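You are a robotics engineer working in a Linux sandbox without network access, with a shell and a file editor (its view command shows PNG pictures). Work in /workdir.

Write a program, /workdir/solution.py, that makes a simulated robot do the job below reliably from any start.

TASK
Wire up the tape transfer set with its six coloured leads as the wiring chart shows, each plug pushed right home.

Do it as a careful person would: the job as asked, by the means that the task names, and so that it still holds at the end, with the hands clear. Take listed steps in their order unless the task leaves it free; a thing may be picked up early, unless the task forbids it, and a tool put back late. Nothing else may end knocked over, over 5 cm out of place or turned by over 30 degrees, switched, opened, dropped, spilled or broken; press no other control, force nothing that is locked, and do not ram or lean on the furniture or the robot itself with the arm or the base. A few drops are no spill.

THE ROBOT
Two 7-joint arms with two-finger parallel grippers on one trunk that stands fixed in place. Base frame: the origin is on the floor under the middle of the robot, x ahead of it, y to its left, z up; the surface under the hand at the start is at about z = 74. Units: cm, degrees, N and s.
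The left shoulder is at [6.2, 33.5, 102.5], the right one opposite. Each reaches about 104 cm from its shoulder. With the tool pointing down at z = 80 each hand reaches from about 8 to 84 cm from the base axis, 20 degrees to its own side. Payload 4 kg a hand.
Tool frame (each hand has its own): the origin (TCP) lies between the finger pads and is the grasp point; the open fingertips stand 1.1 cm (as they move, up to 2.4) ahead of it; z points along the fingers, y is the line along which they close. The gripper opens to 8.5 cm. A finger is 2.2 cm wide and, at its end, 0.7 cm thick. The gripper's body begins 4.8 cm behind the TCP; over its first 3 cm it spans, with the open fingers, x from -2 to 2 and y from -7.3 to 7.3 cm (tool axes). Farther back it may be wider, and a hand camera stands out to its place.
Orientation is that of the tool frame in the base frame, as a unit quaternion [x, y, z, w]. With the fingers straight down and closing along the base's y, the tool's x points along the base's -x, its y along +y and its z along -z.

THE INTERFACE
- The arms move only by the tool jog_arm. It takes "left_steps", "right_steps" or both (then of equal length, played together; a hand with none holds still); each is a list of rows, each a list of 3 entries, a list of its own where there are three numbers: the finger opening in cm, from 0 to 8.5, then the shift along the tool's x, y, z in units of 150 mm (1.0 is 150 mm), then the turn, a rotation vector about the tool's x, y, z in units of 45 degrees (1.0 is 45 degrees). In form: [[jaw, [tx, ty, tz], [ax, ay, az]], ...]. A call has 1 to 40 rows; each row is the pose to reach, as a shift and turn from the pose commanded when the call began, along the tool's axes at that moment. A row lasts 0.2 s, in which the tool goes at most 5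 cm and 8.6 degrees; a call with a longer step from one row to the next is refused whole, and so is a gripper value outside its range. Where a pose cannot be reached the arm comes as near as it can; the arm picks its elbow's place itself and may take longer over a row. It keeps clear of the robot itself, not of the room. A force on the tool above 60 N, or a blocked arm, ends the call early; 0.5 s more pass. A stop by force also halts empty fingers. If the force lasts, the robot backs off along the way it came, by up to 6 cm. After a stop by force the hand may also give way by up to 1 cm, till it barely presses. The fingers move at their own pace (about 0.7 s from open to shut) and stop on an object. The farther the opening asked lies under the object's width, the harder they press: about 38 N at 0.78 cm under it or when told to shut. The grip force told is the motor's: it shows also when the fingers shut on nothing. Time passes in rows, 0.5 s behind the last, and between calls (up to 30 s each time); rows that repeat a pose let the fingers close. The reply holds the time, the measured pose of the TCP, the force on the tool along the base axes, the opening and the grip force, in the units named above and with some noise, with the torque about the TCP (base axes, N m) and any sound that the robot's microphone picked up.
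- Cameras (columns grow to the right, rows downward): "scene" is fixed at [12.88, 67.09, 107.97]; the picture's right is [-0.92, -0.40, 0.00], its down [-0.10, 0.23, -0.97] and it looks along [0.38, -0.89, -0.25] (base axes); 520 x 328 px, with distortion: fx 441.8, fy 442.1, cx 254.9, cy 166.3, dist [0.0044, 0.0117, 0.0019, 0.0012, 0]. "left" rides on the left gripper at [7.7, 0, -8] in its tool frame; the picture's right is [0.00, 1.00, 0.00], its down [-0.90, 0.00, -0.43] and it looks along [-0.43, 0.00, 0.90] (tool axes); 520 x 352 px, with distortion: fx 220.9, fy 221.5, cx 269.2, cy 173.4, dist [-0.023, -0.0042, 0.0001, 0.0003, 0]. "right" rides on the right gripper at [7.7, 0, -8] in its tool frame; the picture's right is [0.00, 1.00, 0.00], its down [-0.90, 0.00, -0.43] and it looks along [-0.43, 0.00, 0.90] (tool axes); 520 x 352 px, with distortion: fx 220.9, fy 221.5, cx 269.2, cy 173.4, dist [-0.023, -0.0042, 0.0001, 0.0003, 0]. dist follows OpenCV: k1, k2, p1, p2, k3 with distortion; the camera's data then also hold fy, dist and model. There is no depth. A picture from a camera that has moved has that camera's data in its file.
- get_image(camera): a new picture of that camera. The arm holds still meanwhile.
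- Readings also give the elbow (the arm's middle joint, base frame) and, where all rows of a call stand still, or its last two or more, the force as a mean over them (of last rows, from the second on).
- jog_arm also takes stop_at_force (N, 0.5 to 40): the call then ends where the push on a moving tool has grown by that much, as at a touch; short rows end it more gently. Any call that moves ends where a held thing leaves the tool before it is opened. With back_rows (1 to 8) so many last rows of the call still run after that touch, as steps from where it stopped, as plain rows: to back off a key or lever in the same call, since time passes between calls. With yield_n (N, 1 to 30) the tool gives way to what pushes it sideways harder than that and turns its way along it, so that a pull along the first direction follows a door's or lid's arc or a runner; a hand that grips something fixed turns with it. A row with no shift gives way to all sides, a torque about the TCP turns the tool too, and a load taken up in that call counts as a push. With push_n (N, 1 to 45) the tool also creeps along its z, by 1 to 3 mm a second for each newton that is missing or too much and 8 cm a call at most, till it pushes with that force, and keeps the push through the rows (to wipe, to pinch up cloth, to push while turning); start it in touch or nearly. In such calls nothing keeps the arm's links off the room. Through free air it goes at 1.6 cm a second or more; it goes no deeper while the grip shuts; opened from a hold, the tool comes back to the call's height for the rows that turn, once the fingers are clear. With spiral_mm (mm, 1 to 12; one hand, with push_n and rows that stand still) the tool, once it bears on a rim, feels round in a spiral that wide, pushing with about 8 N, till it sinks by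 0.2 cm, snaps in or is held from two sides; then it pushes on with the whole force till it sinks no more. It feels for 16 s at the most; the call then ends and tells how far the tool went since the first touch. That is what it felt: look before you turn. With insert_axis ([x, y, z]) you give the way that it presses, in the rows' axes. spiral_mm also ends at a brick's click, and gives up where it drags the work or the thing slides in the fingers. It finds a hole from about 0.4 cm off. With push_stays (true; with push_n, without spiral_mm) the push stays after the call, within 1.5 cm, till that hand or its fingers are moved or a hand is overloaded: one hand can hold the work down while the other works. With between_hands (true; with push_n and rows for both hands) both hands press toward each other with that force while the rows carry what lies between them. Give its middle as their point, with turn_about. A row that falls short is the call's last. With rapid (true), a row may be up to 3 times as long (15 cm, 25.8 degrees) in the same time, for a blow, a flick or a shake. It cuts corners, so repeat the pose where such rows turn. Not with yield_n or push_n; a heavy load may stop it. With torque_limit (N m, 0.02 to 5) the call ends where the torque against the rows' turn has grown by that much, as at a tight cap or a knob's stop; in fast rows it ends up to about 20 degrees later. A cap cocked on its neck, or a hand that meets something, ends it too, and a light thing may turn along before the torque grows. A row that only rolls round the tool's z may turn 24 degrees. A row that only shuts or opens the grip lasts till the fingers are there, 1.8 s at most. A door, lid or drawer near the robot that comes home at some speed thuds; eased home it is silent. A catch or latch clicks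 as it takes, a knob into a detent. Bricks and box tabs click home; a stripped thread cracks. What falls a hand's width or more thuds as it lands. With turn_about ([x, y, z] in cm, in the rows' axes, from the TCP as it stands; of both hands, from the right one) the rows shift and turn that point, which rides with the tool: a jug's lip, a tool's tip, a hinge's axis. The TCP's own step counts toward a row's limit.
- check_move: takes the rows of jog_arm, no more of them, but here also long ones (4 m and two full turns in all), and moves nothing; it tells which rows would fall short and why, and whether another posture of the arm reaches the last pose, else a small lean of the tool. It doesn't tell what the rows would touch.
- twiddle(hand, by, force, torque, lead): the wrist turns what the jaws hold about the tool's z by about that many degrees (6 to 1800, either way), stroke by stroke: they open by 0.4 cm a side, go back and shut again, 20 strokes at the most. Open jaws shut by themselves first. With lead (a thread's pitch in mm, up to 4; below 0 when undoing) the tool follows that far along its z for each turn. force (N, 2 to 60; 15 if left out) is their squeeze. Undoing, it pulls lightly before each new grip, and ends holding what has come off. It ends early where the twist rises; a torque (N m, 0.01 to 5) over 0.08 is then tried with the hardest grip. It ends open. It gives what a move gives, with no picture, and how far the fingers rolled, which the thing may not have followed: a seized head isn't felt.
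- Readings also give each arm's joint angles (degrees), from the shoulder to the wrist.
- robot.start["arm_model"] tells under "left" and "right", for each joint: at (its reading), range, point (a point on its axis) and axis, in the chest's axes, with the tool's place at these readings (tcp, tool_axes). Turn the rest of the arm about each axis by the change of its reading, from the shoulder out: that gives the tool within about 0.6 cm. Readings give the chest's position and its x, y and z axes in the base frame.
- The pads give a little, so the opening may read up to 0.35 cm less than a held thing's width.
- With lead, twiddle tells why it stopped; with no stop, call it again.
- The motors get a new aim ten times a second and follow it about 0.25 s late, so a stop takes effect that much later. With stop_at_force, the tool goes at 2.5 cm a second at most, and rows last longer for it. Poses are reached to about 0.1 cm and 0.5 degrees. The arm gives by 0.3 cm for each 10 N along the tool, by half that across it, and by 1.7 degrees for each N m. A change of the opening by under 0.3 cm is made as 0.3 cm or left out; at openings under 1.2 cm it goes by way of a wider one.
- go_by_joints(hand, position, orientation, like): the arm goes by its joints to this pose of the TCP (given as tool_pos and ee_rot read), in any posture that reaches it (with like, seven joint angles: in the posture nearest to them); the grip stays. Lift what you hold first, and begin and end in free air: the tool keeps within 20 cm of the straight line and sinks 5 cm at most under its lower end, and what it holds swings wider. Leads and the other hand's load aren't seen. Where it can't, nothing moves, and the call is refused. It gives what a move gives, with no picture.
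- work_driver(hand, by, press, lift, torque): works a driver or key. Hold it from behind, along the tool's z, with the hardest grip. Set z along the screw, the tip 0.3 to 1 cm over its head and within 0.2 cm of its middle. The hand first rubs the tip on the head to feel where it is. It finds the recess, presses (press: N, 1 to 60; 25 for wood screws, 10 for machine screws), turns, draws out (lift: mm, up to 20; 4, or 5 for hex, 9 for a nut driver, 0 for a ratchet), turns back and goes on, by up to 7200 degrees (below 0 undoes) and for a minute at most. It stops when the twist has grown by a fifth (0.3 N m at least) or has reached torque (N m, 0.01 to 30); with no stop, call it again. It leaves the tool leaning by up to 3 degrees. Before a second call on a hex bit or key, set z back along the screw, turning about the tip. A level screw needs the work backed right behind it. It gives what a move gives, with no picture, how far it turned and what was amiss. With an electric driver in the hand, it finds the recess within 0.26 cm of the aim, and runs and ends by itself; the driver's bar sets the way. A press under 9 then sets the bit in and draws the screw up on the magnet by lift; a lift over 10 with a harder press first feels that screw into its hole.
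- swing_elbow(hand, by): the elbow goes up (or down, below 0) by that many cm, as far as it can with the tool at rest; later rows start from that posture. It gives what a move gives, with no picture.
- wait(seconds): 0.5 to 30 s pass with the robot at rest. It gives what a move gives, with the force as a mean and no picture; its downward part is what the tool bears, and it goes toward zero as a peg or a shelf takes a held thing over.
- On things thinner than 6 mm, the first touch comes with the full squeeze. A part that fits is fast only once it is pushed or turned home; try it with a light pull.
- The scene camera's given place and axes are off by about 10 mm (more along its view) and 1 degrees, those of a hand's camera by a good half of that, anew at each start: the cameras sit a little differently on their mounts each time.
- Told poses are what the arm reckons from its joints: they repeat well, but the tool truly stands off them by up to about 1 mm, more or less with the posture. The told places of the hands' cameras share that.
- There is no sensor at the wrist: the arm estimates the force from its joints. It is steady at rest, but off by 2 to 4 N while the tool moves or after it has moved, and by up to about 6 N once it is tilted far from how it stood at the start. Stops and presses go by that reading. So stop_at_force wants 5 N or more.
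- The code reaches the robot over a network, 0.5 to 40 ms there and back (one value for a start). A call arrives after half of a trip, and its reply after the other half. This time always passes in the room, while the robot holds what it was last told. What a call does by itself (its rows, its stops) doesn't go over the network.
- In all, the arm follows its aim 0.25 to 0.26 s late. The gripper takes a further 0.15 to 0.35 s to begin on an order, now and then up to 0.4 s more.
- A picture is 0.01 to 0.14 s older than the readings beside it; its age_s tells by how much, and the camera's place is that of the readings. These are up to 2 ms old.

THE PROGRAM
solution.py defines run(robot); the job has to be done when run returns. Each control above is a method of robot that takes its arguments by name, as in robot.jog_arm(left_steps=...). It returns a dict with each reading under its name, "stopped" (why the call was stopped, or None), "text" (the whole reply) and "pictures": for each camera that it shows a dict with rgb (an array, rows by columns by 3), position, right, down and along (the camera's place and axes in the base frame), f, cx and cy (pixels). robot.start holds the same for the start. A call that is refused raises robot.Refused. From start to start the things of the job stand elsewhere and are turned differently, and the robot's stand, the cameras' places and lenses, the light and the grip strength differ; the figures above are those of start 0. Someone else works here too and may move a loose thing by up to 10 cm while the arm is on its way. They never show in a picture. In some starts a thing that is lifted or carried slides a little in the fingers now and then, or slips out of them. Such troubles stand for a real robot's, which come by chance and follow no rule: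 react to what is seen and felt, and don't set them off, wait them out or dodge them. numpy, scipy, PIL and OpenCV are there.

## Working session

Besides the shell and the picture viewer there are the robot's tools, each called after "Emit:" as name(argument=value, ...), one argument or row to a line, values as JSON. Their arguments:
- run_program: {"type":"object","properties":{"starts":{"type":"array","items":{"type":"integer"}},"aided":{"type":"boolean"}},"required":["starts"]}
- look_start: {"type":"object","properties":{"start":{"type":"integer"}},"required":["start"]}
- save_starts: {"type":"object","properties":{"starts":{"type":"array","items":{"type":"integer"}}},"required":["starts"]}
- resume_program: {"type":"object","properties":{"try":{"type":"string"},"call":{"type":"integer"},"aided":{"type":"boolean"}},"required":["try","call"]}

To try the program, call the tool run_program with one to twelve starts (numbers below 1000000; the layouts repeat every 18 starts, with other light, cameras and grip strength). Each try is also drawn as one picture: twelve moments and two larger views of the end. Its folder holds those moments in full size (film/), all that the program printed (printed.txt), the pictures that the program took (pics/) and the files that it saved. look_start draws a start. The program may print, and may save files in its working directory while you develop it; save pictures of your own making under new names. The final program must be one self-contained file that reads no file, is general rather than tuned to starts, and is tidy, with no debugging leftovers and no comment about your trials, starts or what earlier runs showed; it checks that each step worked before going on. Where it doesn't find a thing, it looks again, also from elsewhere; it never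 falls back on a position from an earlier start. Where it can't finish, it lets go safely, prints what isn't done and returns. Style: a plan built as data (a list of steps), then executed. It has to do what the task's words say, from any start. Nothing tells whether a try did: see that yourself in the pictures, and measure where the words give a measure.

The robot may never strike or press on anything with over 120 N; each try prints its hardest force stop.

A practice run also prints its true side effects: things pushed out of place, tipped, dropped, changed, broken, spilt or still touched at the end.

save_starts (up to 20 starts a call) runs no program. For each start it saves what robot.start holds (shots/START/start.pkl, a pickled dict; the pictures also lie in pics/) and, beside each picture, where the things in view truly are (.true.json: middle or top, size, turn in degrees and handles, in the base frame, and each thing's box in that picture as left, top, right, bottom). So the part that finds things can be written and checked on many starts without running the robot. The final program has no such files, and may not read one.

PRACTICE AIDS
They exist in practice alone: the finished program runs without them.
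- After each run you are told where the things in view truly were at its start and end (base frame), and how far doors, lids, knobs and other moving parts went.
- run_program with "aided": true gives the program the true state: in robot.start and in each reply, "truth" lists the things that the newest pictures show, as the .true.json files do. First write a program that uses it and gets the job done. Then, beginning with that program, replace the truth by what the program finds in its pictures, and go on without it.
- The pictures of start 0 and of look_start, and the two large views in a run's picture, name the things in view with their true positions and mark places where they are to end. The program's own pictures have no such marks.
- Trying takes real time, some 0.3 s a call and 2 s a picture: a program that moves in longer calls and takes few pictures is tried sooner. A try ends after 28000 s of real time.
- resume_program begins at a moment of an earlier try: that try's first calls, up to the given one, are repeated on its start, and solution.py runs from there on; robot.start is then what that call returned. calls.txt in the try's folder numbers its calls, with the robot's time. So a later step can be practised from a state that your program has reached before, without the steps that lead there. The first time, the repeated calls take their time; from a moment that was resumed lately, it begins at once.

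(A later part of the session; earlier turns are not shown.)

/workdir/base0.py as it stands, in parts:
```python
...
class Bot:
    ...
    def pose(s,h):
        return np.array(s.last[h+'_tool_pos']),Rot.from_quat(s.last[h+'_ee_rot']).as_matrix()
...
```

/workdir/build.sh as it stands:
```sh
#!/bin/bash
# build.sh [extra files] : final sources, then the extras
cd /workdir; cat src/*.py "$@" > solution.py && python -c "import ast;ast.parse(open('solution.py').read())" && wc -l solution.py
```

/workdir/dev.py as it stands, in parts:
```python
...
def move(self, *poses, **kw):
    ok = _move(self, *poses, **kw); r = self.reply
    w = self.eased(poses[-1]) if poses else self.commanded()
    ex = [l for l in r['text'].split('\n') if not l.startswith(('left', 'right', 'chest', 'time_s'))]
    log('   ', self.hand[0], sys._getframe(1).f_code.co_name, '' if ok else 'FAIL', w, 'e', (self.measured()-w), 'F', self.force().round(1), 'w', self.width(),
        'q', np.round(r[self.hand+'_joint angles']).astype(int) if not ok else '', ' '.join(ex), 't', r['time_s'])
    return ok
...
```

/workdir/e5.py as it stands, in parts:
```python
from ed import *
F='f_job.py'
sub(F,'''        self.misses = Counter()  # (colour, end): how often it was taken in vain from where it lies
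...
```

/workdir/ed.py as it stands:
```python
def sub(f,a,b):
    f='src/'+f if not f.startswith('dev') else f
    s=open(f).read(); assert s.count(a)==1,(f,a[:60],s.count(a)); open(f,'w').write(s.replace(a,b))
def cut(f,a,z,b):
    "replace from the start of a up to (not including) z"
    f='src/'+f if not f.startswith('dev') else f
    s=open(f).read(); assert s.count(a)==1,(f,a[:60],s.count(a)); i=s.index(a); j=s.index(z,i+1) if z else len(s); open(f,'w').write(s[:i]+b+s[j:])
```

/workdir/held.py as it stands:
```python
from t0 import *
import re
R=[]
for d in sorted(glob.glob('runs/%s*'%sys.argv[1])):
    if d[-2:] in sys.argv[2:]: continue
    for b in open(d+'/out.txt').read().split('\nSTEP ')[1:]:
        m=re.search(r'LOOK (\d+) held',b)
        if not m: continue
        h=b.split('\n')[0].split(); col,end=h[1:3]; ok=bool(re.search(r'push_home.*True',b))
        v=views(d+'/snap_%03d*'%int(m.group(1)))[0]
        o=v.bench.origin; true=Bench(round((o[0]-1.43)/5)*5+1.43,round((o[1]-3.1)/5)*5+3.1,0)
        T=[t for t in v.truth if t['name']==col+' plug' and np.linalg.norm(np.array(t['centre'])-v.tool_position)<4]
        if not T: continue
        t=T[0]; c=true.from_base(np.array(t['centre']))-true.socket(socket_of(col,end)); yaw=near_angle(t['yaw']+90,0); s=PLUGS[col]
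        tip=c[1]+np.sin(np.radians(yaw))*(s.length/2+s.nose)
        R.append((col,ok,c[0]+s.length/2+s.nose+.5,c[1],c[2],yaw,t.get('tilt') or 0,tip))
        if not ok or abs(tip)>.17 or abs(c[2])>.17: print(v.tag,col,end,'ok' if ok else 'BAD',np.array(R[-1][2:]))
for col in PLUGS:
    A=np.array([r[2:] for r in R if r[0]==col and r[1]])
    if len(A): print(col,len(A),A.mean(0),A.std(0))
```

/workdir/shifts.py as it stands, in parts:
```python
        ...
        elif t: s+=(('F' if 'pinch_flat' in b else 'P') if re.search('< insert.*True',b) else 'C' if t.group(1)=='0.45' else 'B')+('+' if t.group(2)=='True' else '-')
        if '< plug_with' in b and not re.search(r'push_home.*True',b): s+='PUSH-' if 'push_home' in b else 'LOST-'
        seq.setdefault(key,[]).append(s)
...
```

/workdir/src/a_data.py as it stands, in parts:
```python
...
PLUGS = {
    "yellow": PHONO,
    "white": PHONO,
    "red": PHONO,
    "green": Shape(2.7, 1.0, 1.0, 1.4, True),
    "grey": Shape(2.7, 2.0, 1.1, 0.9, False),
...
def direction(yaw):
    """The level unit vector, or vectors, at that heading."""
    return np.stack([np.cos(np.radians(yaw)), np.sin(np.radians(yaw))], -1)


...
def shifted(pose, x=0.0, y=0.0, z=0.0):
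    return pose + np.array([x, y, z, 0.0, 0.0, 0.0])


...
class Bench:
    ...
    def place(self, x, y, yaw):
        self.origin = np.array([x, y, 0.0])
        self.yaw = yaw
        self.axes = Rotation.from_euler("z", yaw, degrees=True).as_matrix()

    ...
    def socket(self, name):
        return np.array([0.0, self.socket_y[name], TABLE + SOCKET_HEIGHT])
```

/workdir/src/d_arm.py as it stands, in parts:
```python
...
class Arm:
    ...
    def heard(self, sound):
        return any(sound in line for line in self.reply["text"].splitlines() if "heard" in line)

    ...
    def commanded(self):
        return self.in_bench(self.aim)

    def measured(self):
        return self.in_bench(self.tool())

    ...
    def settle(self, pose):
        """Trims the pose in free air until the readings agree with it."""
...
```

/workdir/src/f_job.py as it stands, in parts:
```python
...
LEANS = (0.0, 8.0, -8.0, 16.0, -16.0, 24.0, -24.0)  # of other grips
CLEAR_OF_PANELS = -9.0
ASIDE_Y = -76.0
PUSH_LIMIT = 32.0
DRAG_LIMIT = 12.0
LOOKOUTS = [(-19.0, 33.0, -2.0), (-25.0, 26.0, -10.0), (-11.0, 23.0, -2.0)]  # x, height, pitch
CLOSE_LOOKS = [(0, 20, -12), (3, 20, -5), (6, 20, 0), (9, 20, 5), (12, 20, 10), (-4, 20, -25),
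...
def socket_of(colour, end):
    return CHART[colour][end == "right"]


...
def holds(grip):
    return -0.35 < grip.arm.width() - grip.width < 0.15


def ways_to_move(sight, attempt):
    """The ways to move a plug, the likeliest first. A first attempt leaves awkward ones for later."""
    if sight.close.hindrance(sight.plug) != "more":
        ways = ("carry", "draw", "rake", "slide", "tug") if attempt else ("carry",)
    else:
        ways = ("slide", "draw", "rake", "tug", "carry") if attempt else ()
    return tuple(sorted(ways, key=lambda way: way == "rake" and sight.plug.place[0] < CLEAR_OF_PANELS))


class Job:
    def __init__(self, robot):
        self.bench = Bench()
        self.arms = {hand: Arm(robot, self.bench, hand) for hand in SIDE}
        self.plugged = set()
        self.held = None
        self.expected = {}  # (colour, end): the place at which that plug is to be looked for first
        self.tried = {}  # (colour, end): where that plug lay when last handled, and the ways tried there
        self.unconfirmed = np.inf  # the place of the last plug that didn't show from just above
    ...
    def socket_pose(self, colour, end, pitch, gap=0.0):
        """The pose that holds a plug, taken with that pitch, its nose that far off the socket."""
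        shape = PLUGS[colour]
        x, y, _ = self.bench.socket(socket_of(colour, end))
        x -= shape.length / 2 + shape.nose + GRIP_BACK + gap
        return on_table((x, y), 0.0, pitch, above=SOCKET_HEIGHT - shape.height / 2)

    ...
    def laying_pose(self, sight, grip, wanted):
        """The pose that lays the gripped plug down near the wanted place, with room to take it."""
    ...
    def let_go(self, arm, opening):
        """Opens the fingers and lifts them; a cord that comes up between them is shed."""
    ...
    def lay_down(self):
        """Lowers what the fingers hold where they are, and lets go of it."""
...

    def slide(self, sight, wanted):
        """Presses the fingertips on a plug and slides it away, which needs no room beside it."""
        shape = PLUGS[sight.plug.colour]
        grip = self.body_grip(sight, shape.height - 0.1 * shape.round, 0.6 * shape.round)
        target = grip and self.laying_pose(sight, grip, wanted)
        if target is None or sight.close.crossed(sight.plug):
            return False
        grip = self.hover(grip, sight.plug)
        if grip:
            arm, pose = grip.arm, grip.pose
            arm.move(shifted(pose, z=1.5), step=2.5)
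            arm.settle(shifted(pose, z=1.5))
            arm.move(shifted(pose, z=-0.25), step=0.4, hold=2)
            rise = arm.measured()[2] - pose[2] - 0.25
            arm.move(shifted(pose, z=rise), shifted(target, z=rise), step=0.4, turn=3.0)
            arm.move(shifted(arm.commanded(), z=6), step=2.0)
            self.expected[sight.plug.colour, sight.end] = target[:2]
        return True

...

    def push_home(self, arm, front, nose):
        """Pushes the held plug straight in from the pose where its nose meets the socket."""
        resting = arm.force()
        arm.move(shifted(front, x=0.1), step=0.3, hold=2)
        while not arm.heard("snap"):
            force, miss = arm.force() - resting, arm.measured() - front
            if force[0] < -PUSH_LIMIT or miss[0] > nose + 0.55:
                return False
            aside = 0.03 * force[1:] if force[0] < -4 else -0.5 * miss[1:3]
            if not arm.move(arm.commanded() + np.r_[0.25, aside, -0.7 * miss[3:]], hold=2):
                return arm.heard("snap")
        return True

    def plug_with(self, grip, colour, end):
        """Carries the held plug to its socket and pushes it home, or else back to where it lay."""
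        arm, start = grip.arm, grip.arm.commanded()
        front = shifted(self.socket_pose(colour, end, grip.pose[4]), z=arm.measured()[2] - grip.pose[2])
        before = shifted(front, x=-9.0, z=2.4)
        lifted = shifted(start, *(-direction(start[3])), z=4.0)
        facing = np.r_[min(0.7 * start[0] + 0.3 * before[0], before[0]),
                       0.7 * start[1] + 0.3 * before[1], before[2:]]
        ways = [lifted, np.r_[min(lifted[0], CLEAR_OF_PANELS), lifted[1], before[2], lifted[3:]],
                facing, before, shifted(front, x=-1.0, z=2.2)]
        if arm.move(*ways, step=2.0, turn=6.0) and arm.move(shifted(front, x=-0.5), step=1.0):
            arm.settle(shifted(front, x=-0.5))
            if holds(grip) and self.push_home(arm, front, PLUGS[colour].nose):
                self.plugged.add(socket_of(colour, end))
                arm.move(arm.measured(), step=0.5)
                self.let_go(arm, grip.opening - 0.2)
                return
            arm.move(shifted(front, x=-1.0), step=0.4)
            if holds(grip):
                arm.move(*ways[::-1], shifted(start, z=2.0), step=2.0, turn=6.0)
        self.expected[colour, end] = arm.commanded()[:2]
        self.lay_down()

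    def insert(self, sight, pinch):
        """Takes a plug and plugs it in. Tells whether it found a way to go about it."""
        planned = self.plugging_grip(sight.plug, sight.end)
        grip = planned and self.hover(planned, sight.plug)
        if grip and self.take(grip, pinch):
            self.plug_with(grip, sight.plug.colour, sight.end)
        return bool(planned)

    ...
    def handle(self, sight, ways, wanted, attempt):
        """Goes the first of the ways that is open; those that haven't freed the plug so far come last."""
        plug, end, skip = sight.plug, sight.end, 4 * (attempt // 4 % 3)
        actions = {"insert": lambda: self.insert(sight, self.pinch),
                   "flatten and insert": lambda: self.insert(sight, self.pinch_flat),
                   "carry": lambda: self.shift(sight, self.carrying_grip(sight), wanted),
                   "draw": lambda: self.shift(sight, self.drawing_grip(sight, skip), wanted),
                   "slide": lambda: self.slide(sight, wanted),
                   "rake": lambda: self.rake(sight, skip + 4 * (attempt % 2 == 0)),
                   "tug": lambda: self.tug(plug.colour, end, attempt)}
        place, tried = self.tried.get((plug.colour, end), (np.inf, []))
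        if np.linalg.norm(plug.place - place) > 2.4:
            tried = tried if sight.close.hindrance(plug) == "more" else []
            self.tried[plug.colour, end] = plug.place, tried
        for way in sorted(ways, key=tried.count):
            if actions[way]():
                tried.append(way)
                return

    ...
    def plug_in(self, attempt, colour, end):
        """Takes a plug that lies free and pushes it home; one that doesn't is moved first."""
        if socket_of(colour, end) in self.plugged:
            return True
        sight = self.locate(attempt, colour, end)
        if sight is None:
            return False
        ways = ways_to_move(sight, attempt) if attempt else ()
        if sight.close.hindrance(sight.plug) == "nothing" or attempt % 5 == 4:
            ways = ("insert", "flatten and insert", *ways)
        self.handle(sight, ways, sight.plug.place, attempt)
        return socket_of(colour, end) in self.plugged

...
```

View /workdir/v/a.png

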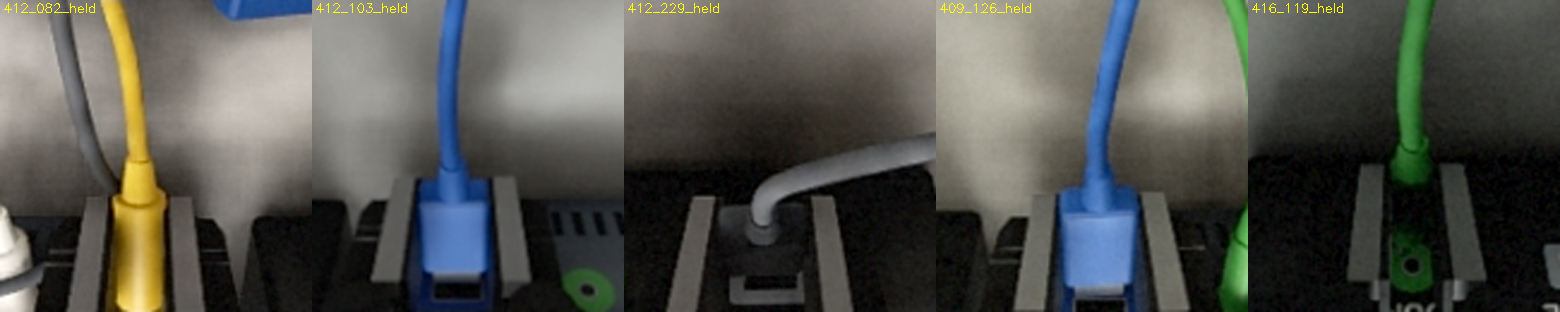

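View /workdir/v/m.png

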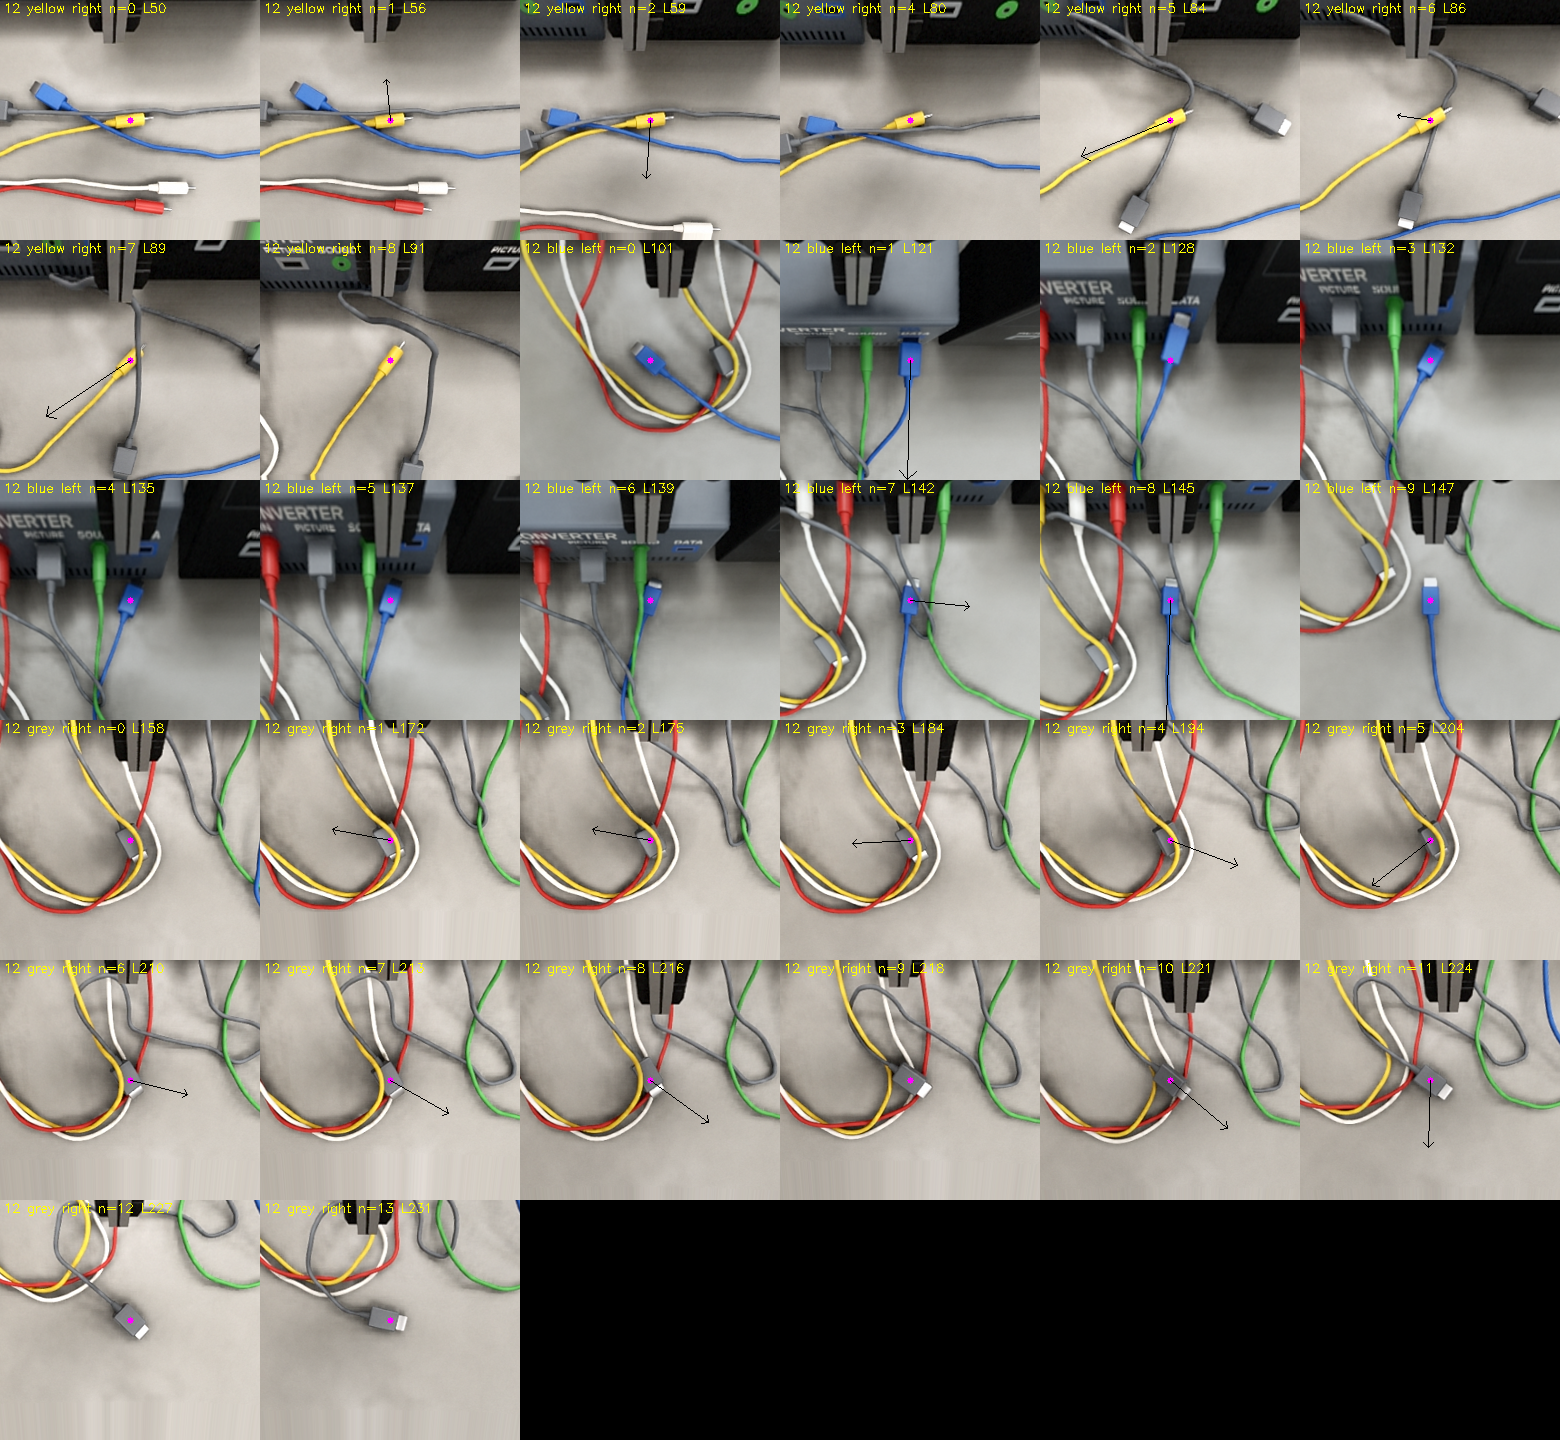

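```bash
cd /workdir && cat > e1.py <<'E'
from ed import *
cut('f_job.py','def ways_to_move(sight, attempt):','class Job:','''def ways_to_move(sight, attempt):
    """The ways to move a plug, the likeliest first. A first attempt leaves awkward ones for later."""
    hindrance = sight.close.hindrance(sight.plug)
    if attempt == 0:
        return [] if hindrance == "more" else ["carry"]
    ways = WAYS_TO_MOVE["nothing" if hindrance == "cord" and attempt % 2 == 0 else hindrance]
    return sorted(ways, key=lambda way: way == "rake" and sight.plug.place[0] < CLEAR_OF_PANELS)


''')
sub('f_job.py','''PUSH_LIMIT = 32.0
DRAG_LIMIT = 12.0
''','''PUSH_LIMIT, RIM_LIMIT, DRAG_LIMIT = 32.0, 14.0, 12.0
# The offsets in y and z at which a plug that meets the rim of its socket is offered again.
FEELING_ROUND = [(0.0, 0.0), *(0.17 * direction(np.array([0, 180, -60, -120, 60, 120])))]
# By what hinders the fingers beside a plug.
WAYS_TO_MOVE = {"nothing": ("carry", "draw", "rake", "slide", "tug"),
                "cord": ("slide", "carry", "draw", "rake", "tug"),
                "more": ("slide", "draw", "rake", "tug", "carry")}
''')
sub('f_job.py','''    def slide(self, sight, wanted):
        """Presses the fingertips on a plug and slides it away, which needs no room beside it."""''','''    def slide(self, sight):
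        """Presses the fingertips on a plug, which needs no room beside it, and slides it to a free spot."""''')
sub('f_job.py','''        target = grip and self.laying_pose(sight, grip, wanted)
        if target is None or sight''','''        target = grip and self.laying_pose(sight, grip, sight.plug.place)
        if target is None or sight''')
sub('f_job.py','self.slide(sight, wanted)','self.slide(sight)')
cut('f_job.py','    def push_home(self','    def insert(self','''    def push_home(self, arm, front, nose):
        """Pushes the held plug straight in from the pose where its nose meets the socket.

        Tells how that ended: "home", on the "rim" of the socket, or "amiss".
        """
        resting = arm.force()
        moved = arm.move(shifted(front, x=0.1), step=0.3, hold=2)
        while not arm.heard("snap"):
            force, miss = arm.force() - resting, arm.measured() - front
            short = nose - miss[0]
            if not moved or short < -0.55:
                return "amiss"
            if -force[0] > (RIM_LIMIT if short > 0.7 else PUSH_LIMIT):
                return "rim" if short > 0.55 else "amiss"
            aside = 0.03 * force[1:] if force[0] < -4 else -0.5 * miss[1:3]
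            moved = arm.move(arm.commanded() + np.r_[0.25, aside, -0.7 * miss[3:]], hold=2)
        return "home"

    def feel_in(self, grip, front, nose):
        """Offers the held plug to its socket, all round the aim if need be. True once it has snapped in."""
        for y, z in FEELING_ROUND:
            before = shifted(front, -0.5, y, z)
            grip.arm.move(before, step=1.0)
            grip.arm.settle(before)
            ending = self.push_home(grip.arm, shifted(before, x=0.5), nose) if holds(grip) else "amiss"
            if ending != "rim":
                break
        return ending == "home"

    def plug_with(self, grip, colour, end):
        """Carries the held plug to its socket and pushes it home, or else back to where it lay."""
        arm, start = grip.arm, grip.arm.commanded()
        front = shifted(self.socket_pose(colour, end, grip.pose[4]), z=arm.measured()[2] - grip.pose[2])
        before = shifted(front, x=-9.0, z=2.4)
        lifted = shifted(start, *(-direction(start[3])), z=4.0)
        facing = np.r_[min(0.7 * start[0] + 0.3 * before[0], before[0]),
                       0.7 * start[1] + 0.3 * before[1], before[2:]]
        ways = [lifted, np.r_[min(lifted[0], CLEAR_OF_PANELS), lifted[1], before[2], lifted[3:]],
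                facing, before, shifted(front, x=-1.0, z=2.2)]
        if arm.move(*ways, step=2.0, turn=6.0) and holds(grip):
            if self.feel_in(grip, front, PLUGS[colour].nose):
                self.plugged.add(socket_of(colour, end))
                arm.move(arm.measured(), step=0.5)
                self.let_go(arm, grip.opening - 0.2)
                return
            arm.move(shifted(front, x=-1.0), step=0.4)
            if holds(grip):
                arm.move(*ways[::-1], shifted(start, z=2.0), step=2.0, turn=6.0)
        self.expected[colour, end] = arm.commanded()[:2]
        self.lay_down()

''')
sub('f_job.py','''        ways = ways_to_move(sight, attempt) if attempt else ()
        if sight.close.hindrance(sight.plug) == "nothing" or attempt % 5 == 4:
            ways = ("insert", "flatten and insert", *ways)
''','''        ways = ways_to_move(sight, attempt) if attempt else []
        if sight.close.hindrance(sight.plug) == "nothing" or attempt in UNHEEDING_ATTEMPTS:
            ways = ["insert", "flatten and insert", *ways]
''')
sub('f_job.py','''CLEAR_OF_PANELS = -9.0
''','''UNHEEDING_ATTEMPTS = (8, 12, 15)  # these try to plug in even though something seems to be in the way
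CLEAR_OF_PANELS = -9.0
''')
E
python3 e1.py; sed -i "s/push_home.\*True/push_home.*(True|home\$)/" shifts.py held.py mkres.py; sed -i "s/re.search(r'push_home.\*(True|home\$)',b)/re.search(r'push_home.*-> (True|home)',b)/" shifts.py held.py mkres.py; grep -n "push_home" shifts.py held.py mkres.py | cut -c1-200; grep "^STEP" runs/024_start416/out.txt | grep -n "grey right n=0"
```

```text
shifts.py:18:        if '< plug_with' in b and not re.search(r'push_home.*(True|home$)',b): s+='PUSH-' if 'push_home' in b else 'LOST-'
held.py:9:        h=b.split('\n')[0].split(); col,end=h[1:3]; ok=bool(re.search(r'push_home.*(True|home$)',b))
mkres.py:11:    if re.search(r'push_home.*(True|home$)',b): done.append((h[1],h[2]))
39:STEP plug_in grey right n=0 t 855.3
58:STEP confirm grey right n=0 t 1484.7
```

```bash
cd /workdir && cat > e1.py <<'E'
from ed import *
sub('f_job.py','''            grip.arm.move(before, step=1.0)
            grip.arm.settle(before)
            ending = self.push_home(grip.arm, shifted(before, x=0.5), nose) if holds(grip) else "amiss"
            if ending != "rim":
                break
        return ending == "home"
''','''            if not (grip.arm.move(before, step=1.0) and holds(grip)):
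                break
            grip.arm.settle(before)
            ending = self.push_home(grip.arm, shifted(before, x=0.5), nose)
            if ending != "rim":
                return ending == "home"
        return False
''')
sub('f_job.py','''        if arm.move(*ways, step=2.0, turn=6.0) and holds(grip):
''','''        if arm.move(*ways, step=2.0, turn=6.0):
''')
E
python3 e1.py; sed -i "s/push_home.\*(True|home\$)/push_home.*-> (True|home)/" shifts.py held.py mkres.py; sed -i 's/(True|home\$)/-> (True|home)/' shifts.py held.py mkres.py; grep -c -- "-> (True|home)" shifts.py held.py mkres.py; python3 mkres.py 024_start416 855.2 'grey right' 'green right' 'blue right' && ./build.sh dev.py dres.py && awk '$2>853 && $2<857' runs/024_start416/calls.txt
```

```text
shifts.py:1
held.py:1
mkres.py:1
1478 solution.py
563 853.8 s jog_arm
564 855.3 s jog_arm
565 856.8 s jog_arm
```

Emit:
resume_program(
  try="024_start416",
  call=564,
  aided=true,
)

```text
start 416: the program ran to its end; ended at 1020 s after 118 calls; force stops 0; side effects: none; picture: runs/025_start416/film.png
truly, at the start (base frame, cm): yellow lead middle [52.7, -2.6, 74.3]; yellow plug middle [54.6, 21.5, 74.6], turned -3.0 degrees; yellow plug middle [48.9, -26.4, 74.6], turned 166.0 degrees; white lead middle [32.5, -4.8, 74.3]; white plug middle [34.2, 19.3, 74.6], turned -4.0 degrees; white plug middle [30.5, -28.9, 74.6], turned 176.0 degrees; red lead middle [47.9, 0.1, 74.3]; red plug middle [48.6, 24.2, 74.6], turned -2.0 degrees; red plug middle [47.0, -24.0, 74.6], turned 178.0 degrees; grey lead middle [54.0, -13.8, 74.3]; grey plug middle [55.4, 10.3, 74.7], turned -1.0 degrees; grey plug middle [52.4, -37.9, 74.5], turned 177.0 degrees; green lead middle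 [39.9, -0.1, 74.2]; green plug middle [40.4, 24.2, 74.5], turned -1.0 degrees; green plug middle [39.4, -24.4, 74.5], turned 179.0 degrees; blue lead middle [43.3, -10.6, 74.2]
truly, at the end (base frame, cm): yellow lead middle [43.6, 9.0, 75.8]; yellow plug middle [55.1, 18.1, 78.0], turned -90.0 degrees; yellow plug middle [55.1, 5.5, 78.0], turned -89.0 degrees; white lead middle [42.8, 7.1, 75.9]; white plug middle [55.1, 14.7, 78.0], turned -90.0 degrees; white plug middle [55.1, 2.1, 78.0], turned -89.0 degrees; red lead middle [42.8, 5.3, 76.2]; red plug middle [55.1, 11.3, 78.0], turned 90.0 degrees; red plug middle [55.1, -1.3, 78.0], turned 90.0 degrees; grey lead middle [43.5, -15.1, 75.8]; grey plug middle [55.1, -5.5, 78.0], turned -90.0 degrees; grey plug middle [55.1, -22.5, 78.0], turned -90.0 degrees; green lead middle [42.9, -18.3, 76.1]; green plug middle [55.3, -9.5, 78.0], turned 90.0 degrees; green plug middle [55.3, -27.5, 78.0], turned 90.0 degrees; blue lead middle [43.9, -25.4, 75.8]
```

```bash
cd /workdir && grep "^STEP\|push_home \[\|FAIL" runs/025_start416/out.txt | cut -c1-160; python3 held.py 025 | head -8 | cut -c1-120
```

```text
STEP plug_in grey right n=0 t 855.3
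   push_home [right, [ -3.53 -40.61  80.1    0.    24.     0.  ], 0.90] -> rim
   push_home [right, [ -3.53 -40.44  80.1    0.    24.     0.  ], 0.90] -> home
STEP plug_in green right n=0 t 919.9
   push_home [right, [ -4.03 -45.6   80.17   0.    24.     0.  ], 1.40] -> home
STEP plug_in blue right n=0 t 969.3
   push_home [right, [ -2.88 -56.08  80.2    0.     8.     0.  ], 0.90] -> home
STEP clear_hands n=0 t 1015.8
green 1 [  0.22  -0.1    0.   179.    90.    -0.05] [0. 0. 0. 0. 0. 0.]
grey 1 [-0.28 -0.1  -0.1   0.   89.   -0.1 ] [0. 0. 0. 0. 0. 0.]
```

```bash
cd /workdir && ./build.sh dev.py && mkdir -p old/src026 && cp src/*.py old/src026/
```

```text
1467 solution.py
```

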